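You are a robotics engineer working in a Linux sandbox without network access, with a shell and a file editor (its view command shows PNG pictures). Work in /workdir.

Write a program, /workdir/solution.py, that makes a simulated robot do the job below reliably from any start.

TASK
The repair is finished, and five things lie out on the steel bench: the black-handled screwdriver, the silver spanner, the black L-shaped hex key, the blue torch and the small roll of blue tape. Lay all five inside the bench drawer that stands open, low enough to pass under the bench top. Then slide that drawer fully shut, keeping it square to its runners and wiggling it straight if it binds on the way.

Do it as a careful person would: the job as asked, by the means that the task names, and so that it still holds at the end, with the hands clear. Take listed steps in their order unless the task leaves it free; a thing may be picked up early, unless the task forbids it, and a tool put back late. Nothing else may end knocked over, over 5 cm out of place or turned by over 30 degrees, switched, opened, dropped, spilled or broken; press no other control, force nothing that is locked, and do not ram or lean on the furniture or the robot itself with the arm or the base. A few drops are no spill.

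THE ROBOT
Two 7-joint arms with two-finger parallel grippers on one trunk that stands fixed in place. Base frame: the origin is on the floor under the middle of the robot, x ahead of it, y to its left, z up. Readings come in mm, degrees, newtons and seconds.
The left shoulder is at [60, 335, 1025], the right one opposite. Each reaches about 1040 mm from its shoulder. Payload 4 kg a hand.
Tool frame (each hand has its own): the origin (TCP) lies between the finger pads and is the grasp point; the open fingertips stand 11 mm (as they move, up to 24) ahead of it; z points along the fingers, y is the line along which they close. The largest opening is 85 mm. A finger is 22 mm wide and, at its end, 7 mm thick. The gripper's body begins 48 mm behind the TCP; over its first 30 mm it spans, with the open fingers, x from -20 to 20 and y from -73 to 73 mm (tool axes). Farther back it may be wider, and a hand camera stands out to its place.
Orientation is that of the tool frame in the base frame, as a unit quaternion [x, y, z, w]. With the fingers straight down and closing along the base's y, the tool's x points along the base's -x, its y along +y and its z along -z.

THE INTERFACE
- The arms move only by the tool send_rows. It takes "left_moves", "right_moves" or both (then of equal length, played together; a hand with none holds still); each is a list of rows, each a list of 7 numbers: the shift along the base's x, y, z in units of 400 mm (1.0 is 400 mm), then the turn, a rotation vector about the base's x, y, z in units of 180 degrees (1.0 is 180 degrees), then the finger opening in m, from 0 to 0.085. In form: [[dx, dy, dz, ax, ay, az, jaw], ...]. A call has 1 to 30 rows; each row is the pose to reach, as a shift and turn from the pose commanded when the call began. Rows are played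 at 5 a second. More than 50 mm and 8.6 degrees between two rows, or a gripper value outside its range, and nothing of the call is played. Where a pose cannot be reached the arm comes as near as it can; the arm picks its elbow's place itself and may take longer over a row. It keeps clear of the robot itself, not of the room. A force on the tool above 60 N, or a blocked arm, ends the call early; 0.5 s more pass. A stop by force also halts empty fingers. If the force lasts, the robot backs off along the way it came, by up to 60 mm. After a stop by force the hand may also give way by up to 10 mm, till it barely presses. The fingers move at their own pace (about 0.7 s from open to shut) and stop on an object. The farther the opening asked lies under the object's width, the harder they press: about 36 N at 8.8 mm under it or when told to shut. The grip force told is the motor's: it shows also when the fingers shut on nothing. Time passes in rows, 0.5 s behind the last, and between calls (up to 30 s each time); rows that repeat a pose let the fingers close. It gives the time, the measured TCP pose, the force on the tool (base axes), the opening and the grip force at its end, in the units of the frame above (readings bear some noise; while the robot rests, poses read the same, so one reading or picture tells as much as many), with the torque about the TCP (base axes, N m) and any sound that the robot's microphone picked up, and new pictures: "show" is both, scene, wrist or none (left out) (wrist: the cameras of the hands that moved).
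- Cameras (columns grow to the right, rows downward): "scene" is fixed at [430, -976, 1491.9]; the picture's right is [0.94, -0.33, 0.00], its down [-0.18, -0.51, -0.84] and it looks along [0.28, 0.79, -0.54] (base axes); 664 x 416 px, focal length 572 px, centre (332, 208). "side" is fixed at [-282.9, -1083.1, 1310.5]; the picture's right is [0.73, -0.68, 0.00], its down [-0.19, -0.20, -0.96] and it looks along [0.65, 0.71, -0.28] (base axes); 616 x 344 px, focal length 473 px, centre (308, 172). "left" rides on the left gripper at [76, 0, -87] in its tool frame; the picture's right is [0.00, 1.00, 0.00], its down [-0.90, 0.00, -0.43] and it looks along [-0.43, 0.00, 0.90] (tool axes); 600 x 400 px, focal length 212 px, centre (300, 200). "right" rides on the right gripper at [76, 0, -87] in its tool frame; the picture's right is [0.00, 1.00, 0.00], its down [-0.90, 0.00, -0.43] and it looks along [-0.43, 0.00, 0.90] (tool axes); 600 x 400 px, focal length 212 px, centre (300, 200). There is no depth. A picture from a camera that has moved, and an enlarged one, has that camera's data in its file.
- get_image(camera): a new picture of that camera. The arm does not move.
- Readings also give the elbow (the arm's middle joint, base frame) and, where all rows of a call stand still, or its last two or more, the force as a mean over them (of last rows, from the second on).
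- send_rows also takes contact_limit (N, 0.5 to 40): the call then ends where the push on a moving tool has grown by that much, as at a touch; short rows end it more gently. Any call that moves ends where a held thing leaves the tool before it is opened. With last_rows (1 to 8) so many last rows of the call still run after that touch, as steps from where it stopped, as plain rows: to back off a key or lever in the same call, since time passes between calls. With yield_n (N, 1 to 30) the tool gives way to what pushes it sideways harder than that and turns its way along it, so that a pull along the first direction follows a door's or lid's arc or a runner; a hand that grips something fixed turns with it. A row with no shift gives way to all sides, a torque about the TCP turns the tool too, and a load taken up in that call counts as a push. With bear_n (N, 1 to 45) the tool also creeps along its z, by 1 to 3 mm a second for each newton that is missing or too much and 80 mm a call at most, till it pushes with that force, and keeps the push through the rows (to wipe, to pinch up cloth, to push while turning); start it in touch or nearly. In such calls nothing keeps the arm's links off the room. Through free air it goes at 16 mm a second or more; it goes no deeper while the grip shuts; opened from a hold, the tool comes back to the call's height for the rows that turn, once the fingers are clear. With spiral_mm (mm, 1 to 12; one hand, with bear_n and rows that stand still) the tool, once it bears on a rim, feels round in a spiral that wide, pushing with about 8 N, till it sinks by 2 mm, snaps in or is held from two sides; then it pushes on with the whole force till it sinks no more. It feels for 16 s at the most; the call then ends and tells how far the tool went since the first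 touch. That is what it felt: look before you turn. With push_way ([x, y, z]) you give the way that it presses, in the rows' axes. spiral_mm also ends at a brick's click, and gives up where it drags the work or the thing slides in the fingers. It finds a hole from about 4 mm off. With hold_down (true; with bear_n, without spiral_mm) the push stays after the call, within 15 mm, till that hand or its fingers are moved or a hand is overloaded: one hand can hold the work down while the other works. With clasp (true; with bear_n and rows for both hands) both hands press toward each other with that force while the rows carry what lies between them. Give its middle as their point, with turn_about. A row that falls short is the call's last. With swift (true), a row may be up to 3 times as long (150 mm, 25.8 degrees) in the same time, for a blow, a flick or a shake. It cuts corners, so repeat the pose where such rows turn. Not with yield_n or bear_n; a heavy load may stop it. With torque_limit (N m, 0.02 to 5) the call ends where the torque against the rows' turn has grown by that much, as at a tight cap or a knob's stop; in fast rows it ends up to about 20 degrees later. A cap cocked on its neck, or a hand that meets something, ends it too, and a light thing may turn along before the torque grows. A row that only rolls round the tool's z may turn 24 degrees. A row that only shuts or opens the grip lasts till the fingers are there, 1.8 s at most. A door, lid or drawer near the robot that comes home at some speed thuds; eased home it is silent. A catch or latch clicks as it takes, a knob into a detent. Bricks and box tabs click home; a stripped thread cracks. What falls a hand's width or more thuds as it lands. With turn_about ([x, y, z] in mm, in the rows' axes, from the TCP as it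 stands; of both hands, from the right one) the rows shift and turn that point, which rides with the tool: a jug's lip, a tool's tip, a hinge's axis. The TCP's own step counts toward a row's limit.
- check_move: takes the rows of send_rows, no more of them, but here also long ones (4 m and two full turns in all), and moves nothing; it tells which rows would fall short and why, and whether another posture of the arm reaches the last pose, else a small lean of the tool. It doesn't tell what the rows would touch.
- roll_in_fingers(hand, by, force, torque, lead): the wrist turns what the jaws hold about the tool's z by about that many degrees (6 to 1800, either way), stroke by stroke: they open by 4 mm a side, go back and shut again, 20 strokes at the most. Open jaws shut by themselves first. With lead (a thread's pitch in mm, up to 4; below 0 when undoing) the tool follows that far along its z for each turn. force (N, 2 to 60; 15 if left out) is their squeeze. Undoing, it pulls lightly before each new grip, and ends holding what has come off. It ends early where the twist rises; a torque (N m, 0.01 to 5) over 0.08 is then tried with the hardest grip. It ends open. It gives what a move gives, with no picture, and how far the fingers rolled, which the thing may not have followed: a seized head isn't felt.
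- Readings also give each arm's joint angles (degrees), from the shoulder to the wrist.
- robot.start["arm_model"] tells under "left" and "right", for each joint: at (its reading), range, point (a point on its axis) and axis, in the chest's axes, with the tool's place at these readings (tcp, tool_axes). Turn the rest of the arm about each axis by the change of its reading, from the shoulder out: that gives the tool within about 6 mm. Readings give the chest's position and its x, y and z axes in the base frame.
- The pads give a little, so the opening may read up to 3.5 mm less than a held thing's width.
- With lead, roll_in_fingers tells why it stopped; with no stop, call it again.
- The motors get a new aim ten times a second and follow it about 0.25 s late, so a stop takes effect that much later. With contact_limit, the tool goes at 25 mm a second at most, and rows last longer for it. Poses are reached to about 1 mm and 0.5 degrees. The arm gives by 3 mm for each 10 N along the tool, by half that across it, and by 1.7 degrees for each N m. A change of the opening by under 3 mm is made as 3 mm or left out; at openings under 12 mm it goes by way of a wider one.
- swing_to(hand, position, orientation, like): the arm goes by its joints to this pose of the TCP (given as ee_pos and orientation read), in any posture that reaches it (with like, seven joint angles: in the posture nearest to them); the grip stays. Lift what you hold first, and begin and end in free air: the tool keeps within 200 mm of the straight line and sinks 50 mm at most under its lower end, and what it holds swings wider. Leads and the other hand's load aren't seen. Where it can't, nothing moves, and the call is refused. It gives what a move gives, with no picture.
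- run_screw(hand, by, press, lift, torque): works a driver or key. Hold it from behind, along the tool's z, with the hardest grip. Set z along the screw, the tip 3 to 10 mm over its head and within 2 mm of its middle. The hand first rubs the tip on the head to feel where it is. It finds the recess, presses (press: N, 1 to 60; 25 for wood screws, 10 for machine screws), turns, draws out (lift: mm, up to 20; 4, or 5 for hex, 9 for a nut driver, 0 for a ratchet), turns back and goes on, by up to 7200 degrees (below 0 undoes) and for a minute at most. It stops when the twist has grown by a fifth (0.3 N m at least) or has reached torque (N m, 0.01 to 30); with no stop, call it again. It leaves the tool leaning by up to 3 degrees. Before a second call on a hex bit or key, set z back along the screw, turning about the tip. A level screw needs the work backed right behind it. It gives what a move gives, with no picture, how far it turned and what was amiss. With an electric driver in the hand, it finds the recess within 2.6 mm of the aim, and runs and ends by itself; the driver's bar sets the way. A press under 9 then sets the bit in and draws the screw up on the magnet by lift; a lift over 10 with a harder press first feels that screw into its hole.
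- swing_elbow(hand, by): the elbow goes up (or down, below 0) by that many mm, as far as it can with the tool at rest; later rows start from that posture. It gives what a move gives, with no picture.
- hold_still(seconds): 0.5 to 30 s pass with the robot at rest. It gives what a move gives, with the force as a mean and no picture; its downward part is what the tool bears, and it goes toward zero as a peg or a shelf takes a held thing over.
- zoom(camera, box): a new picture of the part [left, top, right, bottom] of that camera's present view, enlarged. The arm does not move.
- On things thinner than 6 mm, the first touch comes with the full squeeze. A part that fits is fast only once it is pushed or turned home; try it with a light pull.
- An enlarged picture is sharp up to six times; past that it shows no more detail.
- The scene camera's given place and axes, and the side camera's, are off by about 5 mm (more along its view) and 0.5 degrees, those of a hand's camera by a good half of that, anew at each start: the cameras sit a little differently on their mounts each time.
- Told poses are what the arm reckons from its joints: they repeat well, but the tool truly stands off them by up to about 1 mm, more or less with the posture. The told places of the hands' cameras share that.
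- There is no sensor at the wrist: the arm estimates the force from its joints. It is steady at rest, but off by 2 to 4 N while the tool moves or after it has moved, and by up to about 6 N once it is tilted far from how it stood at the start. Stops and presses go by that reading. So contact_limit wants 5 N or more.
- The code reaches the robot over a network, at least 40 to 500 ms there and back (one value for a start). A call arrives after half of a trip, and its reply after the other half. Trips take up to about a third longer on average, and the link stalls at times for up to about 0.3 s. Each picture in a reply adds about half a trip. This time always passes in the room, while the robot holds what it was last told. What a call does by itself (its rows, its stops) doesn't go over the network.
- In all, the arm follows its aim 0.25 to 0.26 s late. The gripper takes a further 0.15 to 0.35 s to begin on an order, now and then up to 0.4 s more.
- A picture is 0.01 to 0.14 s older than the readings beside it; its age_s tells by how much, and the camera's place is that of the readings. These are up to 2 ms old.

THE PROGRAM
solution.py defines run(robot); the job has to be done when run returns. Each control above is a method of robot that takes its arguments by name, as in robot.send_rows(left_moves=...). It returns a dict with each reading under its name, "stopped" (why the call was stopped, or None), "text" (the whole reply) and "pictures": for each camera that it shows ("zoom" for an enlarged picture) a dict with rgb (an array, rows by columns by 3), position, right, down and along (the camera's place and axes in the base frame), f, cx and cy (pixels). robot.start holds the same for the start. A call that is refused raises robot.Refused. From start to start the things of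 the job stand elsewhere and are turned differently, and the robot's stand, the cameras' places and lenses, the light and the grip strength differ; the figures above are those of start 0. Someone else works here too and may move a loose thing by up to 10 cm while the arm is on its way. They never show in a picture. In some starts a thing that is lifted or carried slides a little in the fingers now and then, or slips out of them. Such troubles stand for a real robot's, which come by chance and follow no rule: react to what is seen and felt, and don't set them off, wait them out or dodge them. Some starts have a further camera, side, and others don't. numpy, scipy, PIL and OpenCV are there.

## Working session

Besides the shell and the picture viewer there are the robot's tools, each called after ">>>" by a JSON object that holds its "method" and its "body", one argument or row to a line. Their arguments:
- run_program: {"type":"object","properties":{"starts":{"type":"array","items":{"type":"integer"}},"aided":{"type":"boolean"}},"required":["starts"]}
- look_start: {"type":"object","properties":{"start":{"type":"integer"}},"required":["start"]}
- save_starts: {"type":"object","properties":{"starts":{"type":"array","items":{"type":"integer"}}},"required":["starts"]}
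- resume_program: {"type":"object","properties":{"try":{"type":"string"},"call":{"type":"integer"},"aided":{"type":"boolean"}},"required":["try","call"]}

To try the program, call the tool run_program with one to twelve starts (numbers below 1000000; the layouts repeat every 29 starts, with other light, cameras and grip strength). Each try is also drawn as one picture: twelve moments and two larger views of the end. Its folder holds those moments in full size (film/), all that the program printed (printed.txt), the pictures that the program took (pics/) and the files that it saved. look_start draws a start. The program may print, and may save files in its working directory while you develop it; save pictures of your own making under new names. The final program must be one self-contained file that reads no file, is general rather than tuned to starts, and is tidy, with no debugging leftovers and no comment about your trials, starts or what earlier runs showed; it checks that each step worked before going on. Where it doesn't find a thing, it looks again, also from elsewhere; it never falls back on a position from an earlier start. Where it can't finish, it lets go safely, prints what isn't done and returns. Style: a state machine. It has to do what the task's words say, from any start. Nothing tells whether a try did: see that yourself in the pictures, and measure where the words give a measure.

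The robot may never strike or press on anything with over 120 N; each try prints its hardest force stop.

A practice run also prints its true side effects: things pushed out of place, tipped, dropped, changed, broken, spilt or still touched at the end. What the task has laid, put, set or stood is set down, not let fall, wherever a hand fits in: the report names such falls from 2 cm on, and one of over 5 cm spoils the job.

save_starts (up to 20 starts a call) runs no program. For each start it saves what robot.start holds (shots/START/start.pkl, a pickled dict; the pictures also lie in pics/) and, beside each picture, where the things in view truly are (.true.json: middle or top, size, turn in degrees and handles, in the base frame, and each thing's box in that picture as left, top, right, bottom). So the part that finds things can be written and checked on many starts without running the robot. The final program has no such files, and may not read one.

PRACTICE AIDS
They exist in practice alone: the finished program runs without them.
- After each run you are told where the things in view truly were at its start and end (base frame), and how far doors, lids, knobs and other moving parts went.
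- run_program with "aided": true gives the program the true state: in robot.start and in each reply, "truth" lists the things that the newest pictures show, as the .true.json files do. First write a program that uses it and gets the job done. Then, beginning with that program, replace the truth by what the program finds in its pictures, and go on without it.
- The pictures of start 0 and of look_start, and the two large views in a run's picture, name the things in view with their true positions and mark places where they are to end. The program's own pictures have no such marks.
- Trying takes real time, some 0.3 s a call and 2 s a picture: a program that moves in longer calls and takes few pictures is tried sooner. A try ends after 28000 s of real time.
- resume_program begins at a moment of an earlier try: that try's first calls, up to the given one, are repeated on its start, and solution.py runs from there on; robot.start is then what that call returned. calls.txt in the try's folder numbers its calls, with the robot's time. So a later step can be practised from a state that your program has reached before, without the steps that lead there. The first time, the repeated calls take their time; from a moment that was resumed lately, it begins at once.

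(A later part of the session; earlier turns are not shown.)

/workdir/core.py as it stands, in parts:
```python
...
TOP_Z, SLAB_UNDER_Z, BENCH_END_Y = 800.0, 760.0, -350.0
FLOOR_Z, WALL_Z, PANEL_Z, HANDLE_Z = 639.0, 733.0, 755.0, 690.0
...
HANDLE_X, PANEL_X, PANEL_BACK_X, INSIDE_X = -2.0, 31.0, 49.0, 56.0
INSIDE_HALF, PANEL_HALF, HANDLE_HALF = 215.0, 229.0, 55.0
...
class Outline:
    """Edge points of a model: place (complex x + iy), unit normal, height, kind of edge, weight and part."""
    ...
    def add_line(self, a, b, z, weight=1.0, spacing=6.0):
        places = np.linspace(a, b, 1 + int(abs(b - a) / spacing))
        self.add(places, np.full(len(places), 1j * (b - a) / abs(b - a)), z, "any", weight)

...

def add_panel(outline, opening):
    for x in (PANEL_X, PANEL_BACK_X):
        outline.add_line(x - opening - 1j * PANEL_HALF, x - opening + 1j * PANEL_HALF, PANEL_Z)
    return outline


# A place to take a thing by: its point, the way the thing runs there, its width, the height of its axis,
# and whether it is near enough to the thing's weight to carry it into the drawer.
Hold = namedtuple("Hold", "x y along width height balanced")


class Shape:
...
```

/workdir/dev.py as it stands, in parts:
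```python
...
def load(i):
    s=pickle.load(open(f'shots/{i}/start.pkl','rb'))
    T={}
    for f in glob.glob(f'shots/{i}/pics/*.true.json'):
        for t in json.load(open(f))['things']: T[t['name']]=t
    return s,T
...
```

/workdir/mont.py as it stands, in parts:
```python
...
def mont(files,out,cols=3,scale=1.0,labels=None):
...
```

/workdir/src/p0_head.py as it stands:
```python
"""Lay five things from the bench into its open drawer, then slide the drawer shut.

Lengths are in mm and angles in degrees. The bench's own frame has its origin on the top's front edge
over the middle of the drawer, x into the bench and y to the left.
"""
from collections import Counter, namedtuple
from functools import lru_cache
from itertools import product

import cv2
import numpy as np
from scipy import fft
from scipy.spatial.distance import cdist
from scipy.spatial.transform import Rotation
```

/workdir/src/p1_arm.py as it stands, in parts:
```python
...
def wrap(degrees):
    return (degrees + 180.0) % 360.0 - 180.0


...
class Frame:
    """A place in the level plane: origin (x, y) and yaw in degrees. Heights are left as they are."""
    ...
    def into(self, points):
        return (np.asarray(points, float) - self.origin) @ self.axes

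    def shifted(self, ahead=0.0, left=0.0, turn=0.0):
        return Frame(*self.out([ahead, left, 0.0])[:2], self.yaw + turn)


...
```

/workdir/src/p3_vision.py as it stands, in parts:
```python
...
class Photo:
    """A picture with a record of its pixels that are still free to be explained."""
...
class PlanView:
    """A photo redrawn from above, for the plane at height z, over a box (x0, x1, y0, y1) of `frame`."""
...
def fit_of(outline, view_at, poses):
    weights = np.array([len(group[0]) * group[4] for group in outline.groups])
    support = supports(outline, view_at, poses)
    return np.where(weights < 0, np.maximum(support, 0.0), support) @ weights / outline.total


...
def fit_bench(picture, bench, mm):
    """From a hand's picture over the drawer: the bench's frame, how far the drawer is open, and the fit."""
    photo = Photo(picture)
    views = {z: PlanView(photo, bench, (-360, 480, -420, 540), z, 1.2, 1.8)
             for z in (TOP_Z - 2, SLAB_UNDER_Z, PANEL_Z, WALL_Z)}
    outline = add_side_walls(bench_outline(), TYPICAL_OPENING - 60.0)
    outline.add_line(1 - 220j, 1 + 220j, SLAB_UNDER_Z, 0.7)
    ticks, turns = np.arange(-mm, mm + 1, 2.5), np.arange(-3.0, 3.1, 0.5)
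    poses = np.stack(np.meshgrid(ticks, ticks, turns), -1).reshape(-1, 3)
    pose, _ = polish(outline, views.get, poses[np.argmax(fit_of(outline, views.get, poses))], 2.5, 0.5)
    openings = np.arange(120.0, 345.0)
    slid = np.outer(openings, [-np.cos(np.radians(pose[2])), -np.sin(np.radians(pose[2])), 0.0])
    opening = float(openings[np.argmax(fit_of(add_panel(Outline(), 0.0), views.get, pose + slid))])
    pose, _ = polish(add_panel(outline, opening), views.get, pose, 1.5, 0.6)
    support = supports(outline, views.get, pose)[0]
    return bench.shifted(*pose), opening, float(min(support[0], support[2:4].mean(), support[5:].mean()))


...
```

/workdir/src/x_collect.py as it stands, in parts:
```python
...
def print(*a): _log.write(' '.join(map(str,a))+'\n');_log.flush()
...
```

```bash
cd /workdir && cat src/p4_plan.py; cat src/x_collect.py; cat dev.py mont.py e4.py
```

```text
# ---------------------------------------------------------------- planning

STAND_OFF, LIFT = 45.0, 62.0
# Where each thing goes: (row, y of its middle). Row 0 is along the drawer's front, row 1 by the bench.
SLOTS = {"screwdriver": (0, 100.0), "spanner": (1, 110.0), "hex key": (1, -40.0), "tape": (1, -165.0),
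         "torch": (0, -105.0)}


def gap_to_things(points, things):
    """The least room between these points and the things, over them or beside them."""
    gap = 99.0
    for thing in things:
        body = thing.body
        near = points[(points[:, 2] < body[:, 2].max() + 30.0)
                      & (np.hypot(*(points - thing.middle)[:, :2].T) < thing.shape.reach + 30.0)]
        if len(near):
            gap = min(gap, np.maximum(cdist(near[:, :2], body[:, :2]), near[:, 2:] - body[:, 2]).min())
    return float(gap)


def gap_to_clutter(points, bench):
    x, y, z = bench.into(points).T
    return float(np.maximum(np.minimum(CLUTTER_X - x, CLUTTER_Y - y), z - CLUTTER_Z).min())


def gaps_in_drawer(local, opening, spots):
    """For points (bench axes) let straight down at each spot (x, y): the least room to slab, panel and walls."""
    gaps = np.full(len(spots), 99.0)
    for axis, sign, limit, top in ((0, 1, 0.0, TOP_Z), (0, -1, opening - PANEL_BACK_X, PANEL_Z),
                                   (0, -1, opening - INSIDE_X, WALL_Z), (1, 1, INSIDE_HALF, WALL_Z),
                                   (1, -1, INSIDE_HALF, WALL_Z)):
        low = local[local[:, 2] < top + 8.0]
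        if len(low):
            gaps = np.minimum(gaps, limit - (sign * low[:, axis]).max() - sign * spots[:, axis])
    return gaps


def hand_at(position, axes, opening):
    fingers, body = hand_points(float(np.round(opening)))
    return fingers @ axes.T + position, body @ axes.T + position


class Grip:
    """One way for one arm to take a thing, as deep as the surface under it allows."""

    def __init__(self, arm, thing, hold, turn, pitch, roll, play):
        self.arm, self.thing, self.hold, self.turn, self.pitch, self.roll = arm, thing, hold, turn, pitch, roll
        self.opening = min(85.0, hold.width + 2 * play)
        self.axes = tool_down(thing.frame.yaw + hold.along + turn, pitch, roll)
        across, sideways, sinking = np.abs(self.axes[2])
        room = hold.height - (0.4 if thing.shape.flat else 2.5) - 10.0 * across
        self.ahead = max([5.0] + [tip_reach(w) - (room - (w / 2 + 7.0) * sideways) / sinking
                                  for w in (hold.width, self.opening)])
        self.depth = tip_reach(hold.width) - self.ahead + 10.0 * across
        self.position = thing.frame.out([hold.x, hold.y, thing.level + hold.height]) - self.ahead * self.axes[:, 2]
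        self.above = self.position - STAND_OFF * self.axes[:, 2]
        self.firm = hold.balanced and abs(pitch) <= 20.0 and (thing.shape.flat or self.depth > 6.5)
        self.gap = 0.0

    def carrying(self, frame, level):
        """The tool's pose when the thing, so held, lies at `frame`; a sideways lean is taken out on the way."""
        axes = tool_down(frame.yaw + self.hold.along + self.turn, self.pitch, self.roll if not self.firm else 0.0)
        return frame.out([self.hold.x, self.hold.y, level + self.hold.height]) - self.ahead * axes[:, 2], axes

    @property
    def release(self):
        return min(85.0, self.hold.width + 11.0)


def plan_grips(thing, arms, others, bench, active):
    """Yield the grips that are in reach and clear of everything, the best first."""
    shape, options = thing.shape, []
    rolls = (0,) if shape.name == "tape" else (0, 4, -4, 8, -8) if shape.flat else (0, 6, -6, 12, -12, 18, -18, 24, -24)
    for (rank, hold), turn, pitch, roll in product(enumerate(shape.holds), shape.turns,
                                                   (0, 10, -10, 20, 30, 40, 50), rolls):
        for play in (12.0, 7.0):
            grip = Grip(None, thing, hold, turn, pitch, roll, play)
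            if grip.depth < (-0.5 if shape.flat else 2.5):
                continue
            for arm in arms:
                stretch = max(arm.stretch(grip.position, grip.axes), arm.stretch(grip.above, grip.axes))
                if stretch < 730.0:
                    cost = (8.0 * rank + 0.7 * abs(pitch) + (2.5 if shape.flat else 1.2) * abs(roll) + 3.0 * (12.0 - play)
                            + 0.4 * max(stretch - 705.0, 0.0) + 0.01 * stretch + 100.0 * (not grip.firm)
                            + abs(arm.spin(grip.position, grip.axes)) / 30.0 + 3.0 * (arm is not active))
                    options.append((cost, arm, (hold, turn, pitch, roll, play)))
    tight = []
    for _, arm, choice in sorted(options, key=lambda option: option[0]):
        grip = Grip(arm, thing, *choice)
        if not (arm.reaches(grip.position, grip.axes, 730.0) and arm.reaches(grip.above, grip.axes, 730.0)):
            continue
        fingers, body = hand_at(grip.position, grip.axes, grip.opening)
        if body[:, 2].min() < thing.level + 8.0 or gap_to_things(body, [thing]) < 4.0:
            continue
        points = np.vstack([fingers, body, fingers - 20.0 * grip.axes[:, 2]])
        if thing.level < TOP_Z:
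            fixed = gaps_in_drawer(bench.into(points), bench.opening, np.zeros((1, 2)))[0] - 3.0
        else:
            fixed = gap_to_clutter(points, bench)
        grip.gap = min(gap_to_things(points, others), fixed)
        if grip.gap >= 7.0:
            yield grip
        elif fixed > 2.0 and grip.gap > 0.5:
            tight.append(grip)
    yield from sorted(tight, key=lambda g: -g.gap)


def plan_slot(grip, laid, bench, shunned=()):
    """Where in the drawer the thing, so held, can be let straight down: a Thing there, or None."""
    shape = grip.thing.shape
    row, y = SLOTS[shape.name]
    rows = (INSIDE_X - bench.opening + 76.0, -75.0)
    spots = np.stack(np.meshgrid(np.arange(-bench.opening, -30.0, 3.0), np.arange(-195.0, 196.0, 6.0)), -1).reshape(-1, 2)
    for spot in shunned:
        spots = spots[np.hypot(*(spots - spot).T) > 25.0]
    options = []
    for yaw in np.arange(-180.0, 180.0, 15.0):
        frame = Frame(0.0, 0.0, yaw - grip.hold.along - grip.turn)
        position, axes = grip.carrying(frame, FLOOR_Z)
        body = Thing(shape, frame, FLOOR_Z).body
        hand = np.vstack(hand_at(position, axes, grip.release))
        gaps = np.minimum(gaps_in_drawer(hand, bench.opening, spots), gaps_in_drawer(body, bench.opening, spots) - 3.0)
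        grasped = spots + position[:2] * [1, 0]
        costs = (0.5 * np.abs(grasped[:, 0] - rows[row]) + 0.25 * np.abs(spots[:, 1] - y)
                 + 6.0 * np.maximum(10.0 - gaps, 0.0) + (0.05 if shape.name == "tape" else 0.5) * abs(abs(yaw) - 90.0))
        low = np.vstack([hand[hand[:, 2] < FLOOR_Z + 60.0], body * [1, 1, 0] + FLOOR_Z * UP])
        options += [(cost, spot, frame.yaw, low) for cost, spot in zip(costs[gaps > 5.0], spots[gaps > 5.0])]
    best = (np.inf, None)
    for cost, spot, yaw, low in sorted(options, key=lambda option: option[0]):
        if cost >= best[0]:
            break
        cost += 5.0 * max(8.0 - gap_to_things(bench.out(low + [*spot, 0.0]), laid), 0.0) ** 1.5
        if cost < best[0]:
            frame = bench.shifted(*spot, yaw)
            position, axes = grip.carrying(frame, FLOOR_Z)
            if all(grip.arm.reaches(position + rise * UP, axes) for rise in (0.0, TOP_Z + LIFT - FLOOR_Z)):
                cost += abs(grip.arm.spin(position, axes)) / 40.0
                best = min(best, (cost, Thing(shape, frame, FLOOR_Z)), key=lambda option: option[0])
    return best[1]


def plan_nearer(grip, others, bench):
    """A free place on the top, near enough for an upright grip, to bring a far thing to; or None."""
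    thing, arm = grip.thing, grip.arm
    options = []
    for x, y, turn in product(np.arange(50.0, 400.0, 20.0), np.arange(-290.0, 500.0, 20.0), (0, 25, -25, 50, -50)):
        middle = bench.out([x, y, 0.0])
        out = np.hypot(*(middle - arm.shoulder)[:2])
        way = np.linalg.norm(middle - thing.frame.origin)
        if way > 30.0:
            options.append((way + 3.0 * max(out - 690.0, 0.0) + 0.7 * abs(turn), middle, turn))
    for _, middle, turn in sorted(options, key=lambda option: option[0])[:1500]:
        place = Thing(thing.shape, Frame(*middle[:2], thing.frame.yaw + turn), TOP_Z)
        x, y, _ = bench.into(place.body).T
        if x.min() < 12.0 or y.min() < BENCH_END_Y + 15.0 or x.max() > CLUTTER_X - 40.0:
            continue
        position, axes = grip.carrying(place.frame, TOP_Z)
        points = np.vstack([*hand_at(position, axes, grip.opening), place.body * [1, 1, 0] + TOP_Z * UP])
        if (arm.reaches(position, axes) and gap_to_things(points, others) > 22.0
                and gap_to_clutter(points, bench) > 7.0):
            return place
    return None


def plan_look(target, distance, yaws, arms):
    """(arm, position, axes) that shows the target well from about this far and as upright as can be; or None."""
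    sight = CAMERA_IN_TOOL + distance * np.array([-0.2, 0.0, 0.98])
    options = []
    for (rank, arm), (order, yaw), lean in product(enumerate(arms), enumerate(yaws), range(0, 51, 5)):
        outward = rot_z(heading(target - arm.shoulder)) @ [0.0, -np.radians(lean), 0.0]
        axes = Rotation.from_rotvec(outward).as_matrix() @ tool_down(yaw)
        position = target - axes @ sight
        if position[2] > TOP_Z + 85.0 and arm.reaches(position, axes):
            options.append((lean + 12.0 * rank + 8.0 * order, arm, position, axes))
    return min(options, key=lambda option: option[0])[1:] if options else None


def handle_pose(bench, opening, side, lean):
    """The tool holding the handle's bar in its fingertips, leaning back from the bench."""
    axes = bench.axes @ tool_down(90.0 * side, 0.0, -lean * side)
    return bench.out([HANDLE_X - opening, 0.0, HANDLE_Z]) - 12.0 * axes[:, 2], axes


class Bench(Frame):
    """The bench's frame, with how far its drawer stands open."""

    def __init__(self, frame, opening):
        super().__init__(*frame.origin[:2], frame.yaw)
        self.opening = opening


import pickle
_log=open('log.txt','w')
def print(*a): _log.write(' '.join(map(str,a))+'\n');_log.flush()
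def run(robot):
    link=Link(robot);arms={h:Arm(link,h) for h in HANDS}
    T={t['name']:t for t in robot.start['truth']}
    t=T['inside of the right bench drawer'];B=Frame(*t['top'][:2],t['yaw']+90).shifted(-10)
    def save(name,arm,box=None):
        r=robot.get_image(camera=arm.name) if box is None else robot.zoom(camera=arm.name,box=box)
        p=r['pictures'][arm.name if box is None else 'zoom']
        for t in r['truth']: T[t['name']]=t
        pickle.dump(dict(pic=p,truth=dict(T),bench=(*B.origin[:2],B.yaw),tcp=arm.position,axes=arm.axes,jaw=arm.jaw),open(name+'.pkl','wb'))
    def park(a):
        p=a.shoulder+rot_z(65*a.side)@[360,0,50];a.move(p,tool_down(65*a.side));print('park',a.name,a.is_at(p,tool_down(65*a.side)),a.reading('joint angles'))
    def look(target,dist,yaws,names=HANDS):
        for pitch in (0,10,20,30,40):
            best=None
            for h in names:
                a=arms[h]
                for yaw in yaws:
                    az=heading(target-a.shoulder)
                    R=Rotation.from_rotvec(rot_z(az)@[0,-np.radians(pitch),0]).as_matrix()@tool_down(yaw)
                    p=target-R@(CAMERA_IN_TOOL+dist*np.array([-np.sin(.2),0,np.cos(.2)]))
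                    if a.reaches(p,R) and (best is None or a.stretch(p,R)<best[0]): best=(a.stretch(p,R),a,p,R)
            if best: return best[1:]
    cur=[None]
    def go(a,p,R,tag):
        if cur[0] is not a:
            park(arms['left' if a.name=='right' else 'right']);cur[0]=a
        s=a.move(p,R,settle=1);print(tag,a.name,a.is_at(p,R),s,np.round(a.joints(p,R)),a.reading('joint angles'))
    for k,yaw in enumerate((90,-90)):
        a,p,R=look(B.out([-110,0,750]),330,[B.yaw+yaw],HANDS if k==0 else [a.name]) or look(B.out([-110,0,750]),330,[B.yaw+yaw]);go(a,p,R,'drawer');save(f'd{k}',a)
    for k,v in enumerate((-150,230)):
        a,p,R=look(B.out([220,v,800]),400,[B.yaw]);go(a,p,R,'survey');save(f's{k}',a)
        save(f's{k}z',a,[120,0,480,240])
    for n in ('cross screwdriver','insulating tape','spanner','torch','hex key'):
        c=np.array(T[n]['centre']);a,p,R=look(c,230,[T[n]['yaw'],T[n]['yaw']+180]) or look(c,230,[B.yaw]);go(a,p,R,n);save('c_'+n[:5].strip(),a)
        if robot.start['left_ee_pos'][0]==414.8: save('z_'+n[:5].strip(),a,[135,30,465,270])
import pickle,json,glob,numpy as np,cv2
def load(i):
    s=pickle.load(open(f'shots/{i}/start.pkl','rb'))
    T={}
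    for f in glob.glob(f'shots/{i}/pics/*.true.json'):
        for t in json.load(open(f))['things']: T[t['name']]=t
    return s,T
def frame(T):
    t=T['inside of the right bench drawer']
    a=np.radians(t['yaw']+90)
    return np.array(t['top'][:2]),a
def proj(p,P):
    d=np.asarray(P,float)-p['position']
    z=d@p['along']
    return np.stack([p['cx']+p['f']*(d@p['right'])/z,p['cy']+p['f']*(d@p['down'])/z],-1),z
def ortho(p,o,a,ur,vr,z,res):
    u=np.arange(ur[1],ur[0],-res);v=np.arange(vr[1],vr[0],-res)
    U,V=np.meshgrid(u,v,indexing='ij')
    P=np.stack([o[0]+U*np.cos(a)-V*np.sin(a),o[1]+U*np.sin(a)+V*np.cos(a),np.full_like(U,z,dtype=float)],-1)
    q,zz=proj(p,P)
    q=(q-0.5).astype(np.float32)
    im=cv2.remap(p['rgb'],q[...,0],q[...,1],cv2.INTER_LINEAR)
    h,w=p['rgb'].shape[:2]
    ok=(zz>0)&(q[...,0]>0)&(q[...,0]<w-1)&(q[...,1]>0)&(q[...,1]<h-1)
    return im,ok
import sys,cv2,numpy as np
def mont(files,out,cols=3,scale=1.0,labels=None):
    ims=[cv2.imread(f) if isinstance(f,str) else f for f in files]
    ims=[cv2.resize(i,None,fx=scale,fy=scale,interpolation=cv2.INTER_AREA) if scale!=1 else i.copy() for i in ims]
    h=max(i.shape[0] for i in ims);w=max(i.shape[1] for i in ims)
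    rows=(len(ims)+cols-1)//cols
    M=np.zeros((rows*h,cols*w,3),np.uint8)
    for k,i in enumerate(ims):
        if i.ndim==2: i=cv2.cvtColor(i,cv2.COLOR_GRAY2BGR)
        if labels: cv2.putText(i,str(labels[k]),(4,16),0,0.5,(0,255,255),1)
        M[k//cols*h:k//cols*h+i.shape[0],k%cols*w:k%cols*w+i.shape[1]]=i
    cv2.imwrite(out,M)
if __name__=='__main__':
    mont(sys.argv[4:],sys.argv[1],int(sys.argv[2]),float(sys.argv[3]),[f.split('/')[-1][:-4] for f in sys.argv[4:]])
from core import *
from dev import load,frame
import time,glob,pickle,sys
N={'screwdriver':'cross screwdriver','spanner':'spanner','hex key':'hex key','tape':'insulating tape','torch':'torch'}
def sim(i,jit=None):
    s,T=load(i);o,a=frame(T);B=Bench(Frame(*o,np.degrees(a)).shifted(-10),260)
    class R: start=s
    l=Link(R);arms=[Arm(l,h) for h in HANDS]
    ly={n:Thing(shapes()[n][0],Frame(*T[t]['centre'][:2],T[t]['yaw']),800) for n,t in N.items()};laid=[];out=[];act=None
    for n in N:
        for rep in range(3):
            oth=[t for k,t in ly.items() if k!=n];done=False
            for k,g in enumerate(plan_grips(ly[n],arms,oth,B,act)):
                if g.firm:
                    p=plan_slot(g,laid,B)
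                    if p is None: continue
                    pos,ax=g.carrying(p.frame,639);hand=np.vstack(hand_at(pos,ax,g.release))
                    gw=gaps_in_drawer(B.into(hand),260,np.zeros((1,2)))[0];gt=gap_to_things(np.vstack([hand,p.body*[1,1,0]+639*UP]),laid)
                    out.append(f"{n[:2]} {g.arm.name[0]}{g.pitch}/{g.roll} g{g.gap:.0f} w{gw:.0f} t{gt:.0f}".replace(' g99','').replace(' t99','').replace('0/0',''));laid.append(p);del ly[n];done=True;break
                p=plan_nearer(g,oth,B)
                if p: out.append(f"[{n[:2]} near {g.arm.name[0]}{g.pitch}/{g.roll} h{g.hold.x:.0f} d{g.depth:.0f}]");ly[n]=p;break
            else: out.append(n+' FAIL');break
            act=g.arm
            if done: break
    hs=[(a.name[0],sd) for a in arms for sd in(1,-1) if all(a.reaches(*handle_pose(B,op,sd,le)) for op,le in((130,35),(60,55),(0,55)))]
    return out,len(hs)
if __name__=='__main__':
    for i in range(29):
        t=time.time();o,h=sim(i);print(i,'|'.join(o),h,f'{time.time()-t:.0f}s')
    print(handle_pose(Frame(0,0,0),0,1,55))
    for f in sorted(glob.glob('runs/00[78]*/'))[:10]:
        o=[]
        for k in '01':
            d=pickle.load(open(f+f'd{k}.pkl','rb'));B=Frame(*d['bench'])
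            g,op,sc=fit_bench(d['pic'],B.shifted(12,-15,1.3),25)
            o.append([*B.into(g.origin)[:2],wrap(g.yaw-B.yaw),op,sc,fit_bench(d['pic'],B.shifted(60,-75,1.3),25)[2]])
        print(np.mean(o,0).round(2),np.array(o)[:,3],end=';')
```

```bash
cd /workdir && cat src/p0_head.py src/p1_arm.py src/p2_model.py src/p3_vision.py src/p4_plan.py > core.py && cat > e5.py <<'E'
from core import *
import glob,pickle
from mont import mont
ims=[]
for f in sorted(glob.glob('runs/00[78]*/'))[:3]:
    for k in '01':
        d=pickle.load(open(f+f'd{k}.pkl','rb'));B=Frame(*d['bench'])
        photo=Photo(d['pic'])
        v=PlanView(photo,B,(-360,100,-320,320),PANEL_Z,1.2,1.8)
        ops=np.arange(200.,300.)
        o=Outline();o.add_line(-1j*PANEL_HALF,1j*PANEL_HALF,PANEL_Z)
        xs=np.arange(-280.,-150)
        fit=fit_of(o,lambda z:v,np.stack([xs,0*xs,0*xs],-1))
        pk=[(xs[i],round(float(fit[i]),2)) for i in range(1,len(xs)-1) if fit[i]>fit[i-1] and fit[i]>=fit[i+1] and fit[i]>0.1]
        print(f,k,[(int(a),b) for a,b in pk], B.into(d['pic']['position']).round())
        ims.append(v.rgb.astype(np.uint8)[...,::-1].copy())
mont(ims,'v/a.png',3,1.0)
E
python3 e5.py
```

```text
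runs/007_start0/ 0 [(-241, 0.23), (-229, 0.53), (-212, 0.83), (-205, 0.79), (-183, 0.64)] [-110.   65. 1073.]
runs/007_start0/ 1 [(-238, 0.22), (-226, 0.51), (-209, 0.84), (-202, 0.82), (-181, 0.64)] [-110.  -66. 1074.]
runs/007_start1/ 0 [(-238, 0.23), (-226, 0.6), (-210, 0.84), (-203, 0.82), (-180, 0.65)] [-109.   66. 1074.]
runs/007_start1/ 1 [(-242, 0.23), (-229, 0.57), (-210, 0.81), (-206, 0.81), (-183, 0.64)] [-110.  -66. 1074.]
runs/008_start10/ 0 [(-243, 0.24), (-232, 0.6), (-216, 0.85), (-208, 0.82), (-185, 0.65)] [-111.   65. 1074.]
runs/008_start10/ 1 [(-243, 0.25), (-231, 0.57), (-214, 0.77), (-208, 0.8), (-184, 0.63)] [-111.  -68. 1072.]
```

View /workdir/v/a.png

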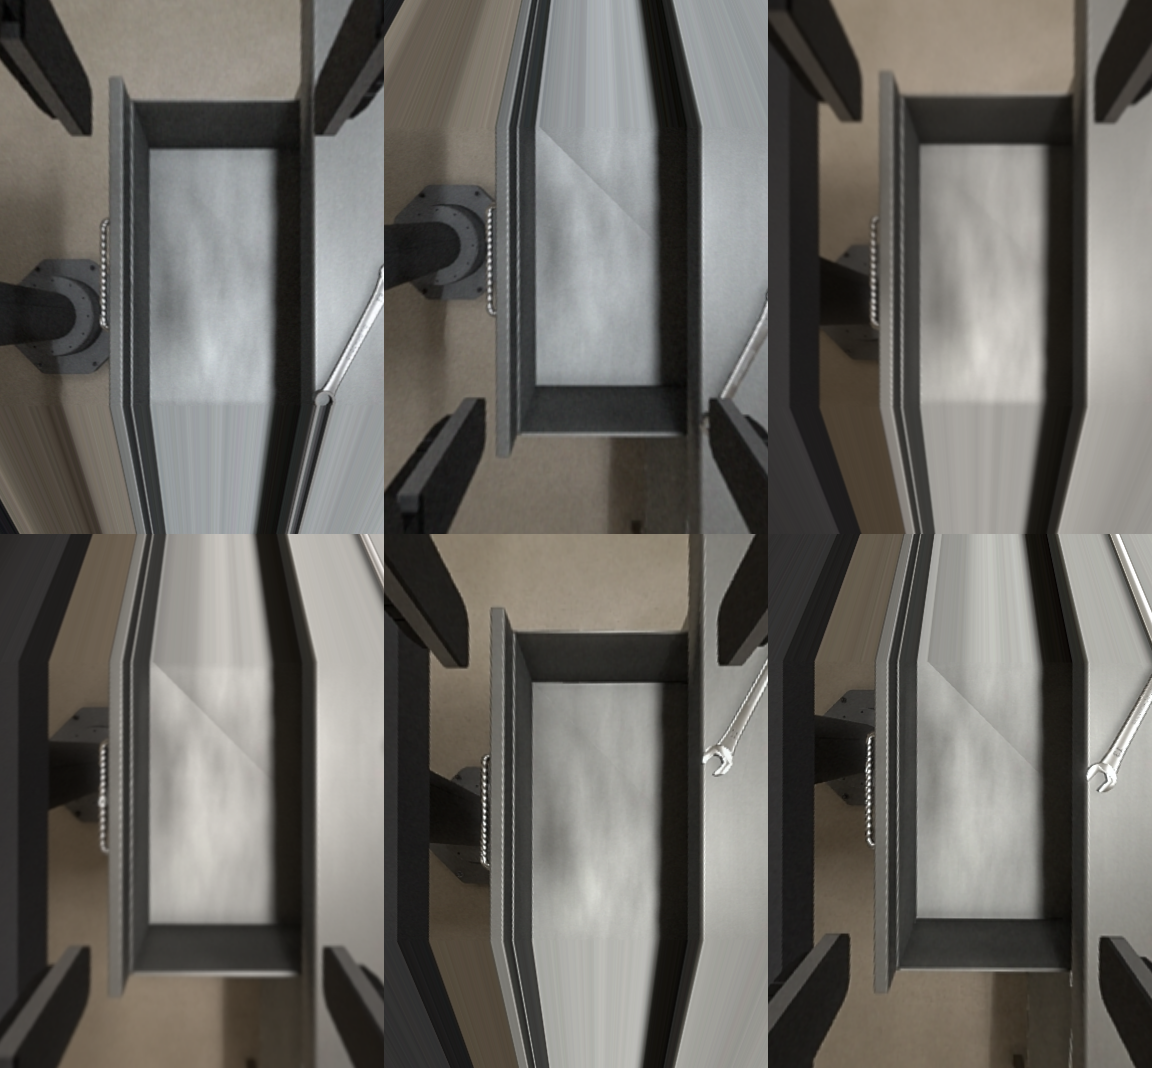

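```bash
cd /workdir && python3 - <<'E'
import re
s=open('src/p2_model.py').read()
s=s.replace('''def add_panel(outline, opening):
    for x in (PANEL_X, PANEL_BACK_X):
        outline.add_line(x - opening - 1j * PANEL_HALF, x - opening + 1j * PANEL_HALF, PANEL_Z)
    return outline
''','''def add_panel(outline, opening):
    for x in (PANEL_X, PANEL_BACK_X):
        outline.add_line(x - opening - 1j * PANEL_HALF, x - opening + 1j * PANEL_HALF, PANEL_Z)
    return outline


def add_front_wall(outline, opening):
    for x, z in ((INSIDE_X - 7.0, WALL_Z), (INSIDE_X, FLOOR_Z)):
        outline.add_line(x - opening - 1j * INSIDE_HALF, x - opening + 1j * INSIDE_HALF, z)
    return outline
''')
open('src/p2_model.py','w').write(s)
E
cat src/p0_head.py src/p1_arm.py src/p2_model.py src/p3_vision.py src/p4_plan.py > core.py && cat > e5.py <<'E'
from core import *
import glob,pickle
res={}
for f in sorted(glob.glob('runs/00[78]*/')):
    for k in '01':
        d=pickle.load(open(f+f'd{k}.pkl','rb'));B=Frame(*d['bench'])
        photo=Photo(d['pic'])
        row=[]
        for z,x0 in ((PANEL_Z,-229),(PANEL_Z,-211),(WALL_Z,-209),(FLOOR_Z,-204),(TOP_Z-2,2),(SLAB_UNDER_Z,1)):
            v=PlanView(photo,B,(-360,100,-320,320),z,1.2,1.8)
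            o=Outline();o.add_line(-215j,215j,z)
            xs=np.arange(x0-6,x0+6,.25)
            fit=fit_of(o,lambda z:v,np.stack([xs,0*xs,0*xs],-1))
            row.append(xs[np.argmax(fit)])
        print(f[5:],k,row);res[f,k]=row
print(np.mean(list(res.values()),0),np.std(list(res.values()),0))
E
python3 e5.py
```

```text
007_start0/ 0 [np.float64(-230.25), np.float64(-212.5), np.float64(-211.25), np.float64(-207.5), np.float64(-2.25), np.float64(-1.25)]
007_start0/ 1 [np.float64(-225.75), np.float64(-208.75), np.float64(-215.0), np.float64(-204.0), np.float64(2.25), np.float64(1.0)]
007_start1/ 0 [np.float64(-225.75), np.float64(-210.0), np.float64(-215.0), np.float64(-204.0), np.float64(3.75), np.float64(3.5)]
007_start1/ 1 [np.float64(-228.0), np.float64(-206.25), np.float64(-212.25), np.float64(-207.75), np.float64(1.0), np.float64(-1.25)]
008_start10/ 0 [np.float64(-231.75), np.float64(-216.0), np.float64(-212.5), np.float64(-209.0), np.float64(3.5), np.float64(2.5)]
008_start10/ 1 [np.float64(-230.5), np.float64(-207.5), np.float64(-213.5), np.float64(-208.75), np.float64(3.5), np.float64(1.25)]
008_start12/ 0 [np.float64(-230.25), np.float64(-213.75), np.float64(-211.25), np.float64(-207.75), np.float64(2.5), np.float64(2.25)]
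008_start12/ 1 [np.float64(-228.0), np.float64(-211.25), np.float64(-210.0), np.float64(-205.25), np.float64(2.5), np.float64(3.5)]
008_start16/ 0 [np.float64(-224.5), np.float64(-210.0), np.float64(-207.5), np.float64(-204.0), np.float64(6.0), np.float64(2.25)]
008_start16/ 1 [np.float64(-226.75), np.float64(-210.0), np.float64(-210.0), np.float64(-206.25), np.float64(3.75), np.float64(0.0)]
008_start20/ 0 [np.float64(-231.75), np.float64(-216.0), np.float64(-214.75), np.float64(-210.0), np.float64(-2.25), np.float64(-2.25)]
008_start20/ 1 [np.float64(-223.25), np.float64(-207.5), np.float64(-213.75), np.float64(-201.5), np.float64(6.0), np.float64(6.0)]
008_start23/ 0 [np.float64(-228.0), np.float64(-212.5), np.float64(-210.0), np.float64(-206.5), np.float64(1.25), np.float64(1.0)]
008_start23/ 1 [np.float64(-226.75), np.float64(-209.0), np.float64(-207.75), np.float64(-205.25), np.float64(2.25), np.float64(1.25)]
008_start27/ 0 [np.float64(-227.0), np.float64(-212.5), np.float64(-211.25), np.float64(-207.5), np.float64(-1.0), np.float64(-1.25)]
008_start27/ 1 [np.float64(-225.75), np.float64(-210.0), np.float64(-208.75), np.float64(-206.25), np.float64(1.25), np.float64(-1.0)]
008_start3/ 0 [np.float64(-229.0), np.float64(-213.5), np.float64(-211.25), np.float64(-208.75), np.float64(0.0), np.float64(0.0)]
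008_start3/ 1 [np.float64(-226.75), np.float64(-211.0), np.float64(-208.75), np.float64(-205.25), np.float64(2.5), np.float64(1.25)]
008_start9/ 0 [np.float64(-227.0), np.float64(-212.5), np.float64(-208.75), np.float64(-206.25), np.float64(1.0), np.float64(0.0)]
008_start9/ 1 [np.float64(-224.25), np.float64(-210.0), np.float64(-206.25), np.float64(-201.75), np.float64(4.75), np.float64(2.5)]
[-227.55   -211.025  -210.975  -206.1625    2.1125    1.0625] [2.36854386 2.58831509 2.52475246 2.2656056  2.27001514 1.97464396]
```

```bash
cd /workdir && python3 - <<'E'
s=open('src/p2_model.py').read()
s=s.replace("for x, z in ((INSIDE_X - 7.0, WALL_Z), (INSIDE_X, FLOOR_Z)):","for x, z in ((PANEL_BACK_X, WALL_Z), (INSIDE_X - 2.0, FLOOR_Z)):")
open('src/p2_model.py','w').write(s)
s=open('src/p3_vision.py').read()
s=s.replace("for z in (TOP_Z - 2, SLAB_UNDER_Z, PANEL_Z, WALL_Z)}","for z in (TOP_Z - 2, SLAB_UNDER_Z, PANEL_Z, WALL_Z, FLOOR_Z)}")
s=s.replace("""    opening = float(openings[np.argmax(fit_of(add_panel(Outline(), 0.0), views.get, pose + slid))])
""","""    front = add_front_wall(add_panel(Outline(), 0.0), 0.0)
    opening = float(openings[np.argmax(fit_of(front, views.get, pose + slid))])
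""")
open('src/p3_vision.py','w').write(s)
E
cat src/p0_head.py src/p1_arm.py src/p2_model.py src/p3_vision.py src/p4_plan.py > core.py && cat > e5.py <<'E'
from core import *
import glob,pickle,time
for f in sorted(glob.glob('runs/00[78]*/'))[:10]:
    o=[];t=time.time()
    for k in '01':
        d=pickle.load(open(f+f'd{k}.pkl','rb'));B=Frame(*d['bench'])
        g,op,sc=fit_bench(d['pic'],B.shifted(12,-15,1.3),25)
        o.append([*B.into(g.origin)[:2],wrap(g.yaw-B.yaw),op,sc,fit_bench(d['pic'],B.shifted(60,-75,1.3),25)[2]])
    print(np.mean(o,0).round(2),np.array(o)[:,3],np.array(o)[:,4].round(2),round(time.time()-t,1))
E
python3 e5.py
```

```text
[-1.850e+00 -6.300e-01  0.000e+00  2.575e+02  3.400e-01 -7.000e-02] [258. 257.] [0.31 0.36] 1.2
[-3.00e-02  1.00e-01  3.00e-01  2.59e+02  3.40e-01  0.00e+00] [260. 258.] [0.3  0.39] 1.4
[ 1.10e+00  4.40e-01  1.00e-01  2.64e+02  3.00e-01 -2.00e-02] [265. 263.] [0.3 0.3] 1.3
[ 1.210e+00  1.900e-01  1.000e-01  2.615e+02  3.000e-01 -5.000e-02] [262. 261.] [0.3 0.3] 1.2
[ 3.60e-01 -8.50e-01  6.40e-01  2.58e+02  3.10e-01 -4.00e-02] [259. 257.] [0.28 0.35] 1.2
[6.400e-01 1.900e+00 8.000e-02 2.595e+02 3.100e-01 2.000e-02] [260. 259.] [0.33 0.29] 1.2
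[ -0.58  -1.39  -0.61 258.5    0.31   0.  ] [259. 258.] [0.33 0.29] 1.2
[-2.410e+00 -1.520e+00 -7.000e-02  2.565e+02  3.400e-01 -5.000e-02] [257. 256.] [0.33 0.36] 1.2
[-1.23e+00  6.80e-01  4.00e-02  2.58e+02  3.10e-01 -1.00e-02] [258. 258.] [0.32 0.3 ] 1.2
[ 1.900e-01  2.150e+00  6.800e-01  2.585e+02  3.000e-01 -3.000e-02] [259. 258.] [0.3 0.3] 1.0
```

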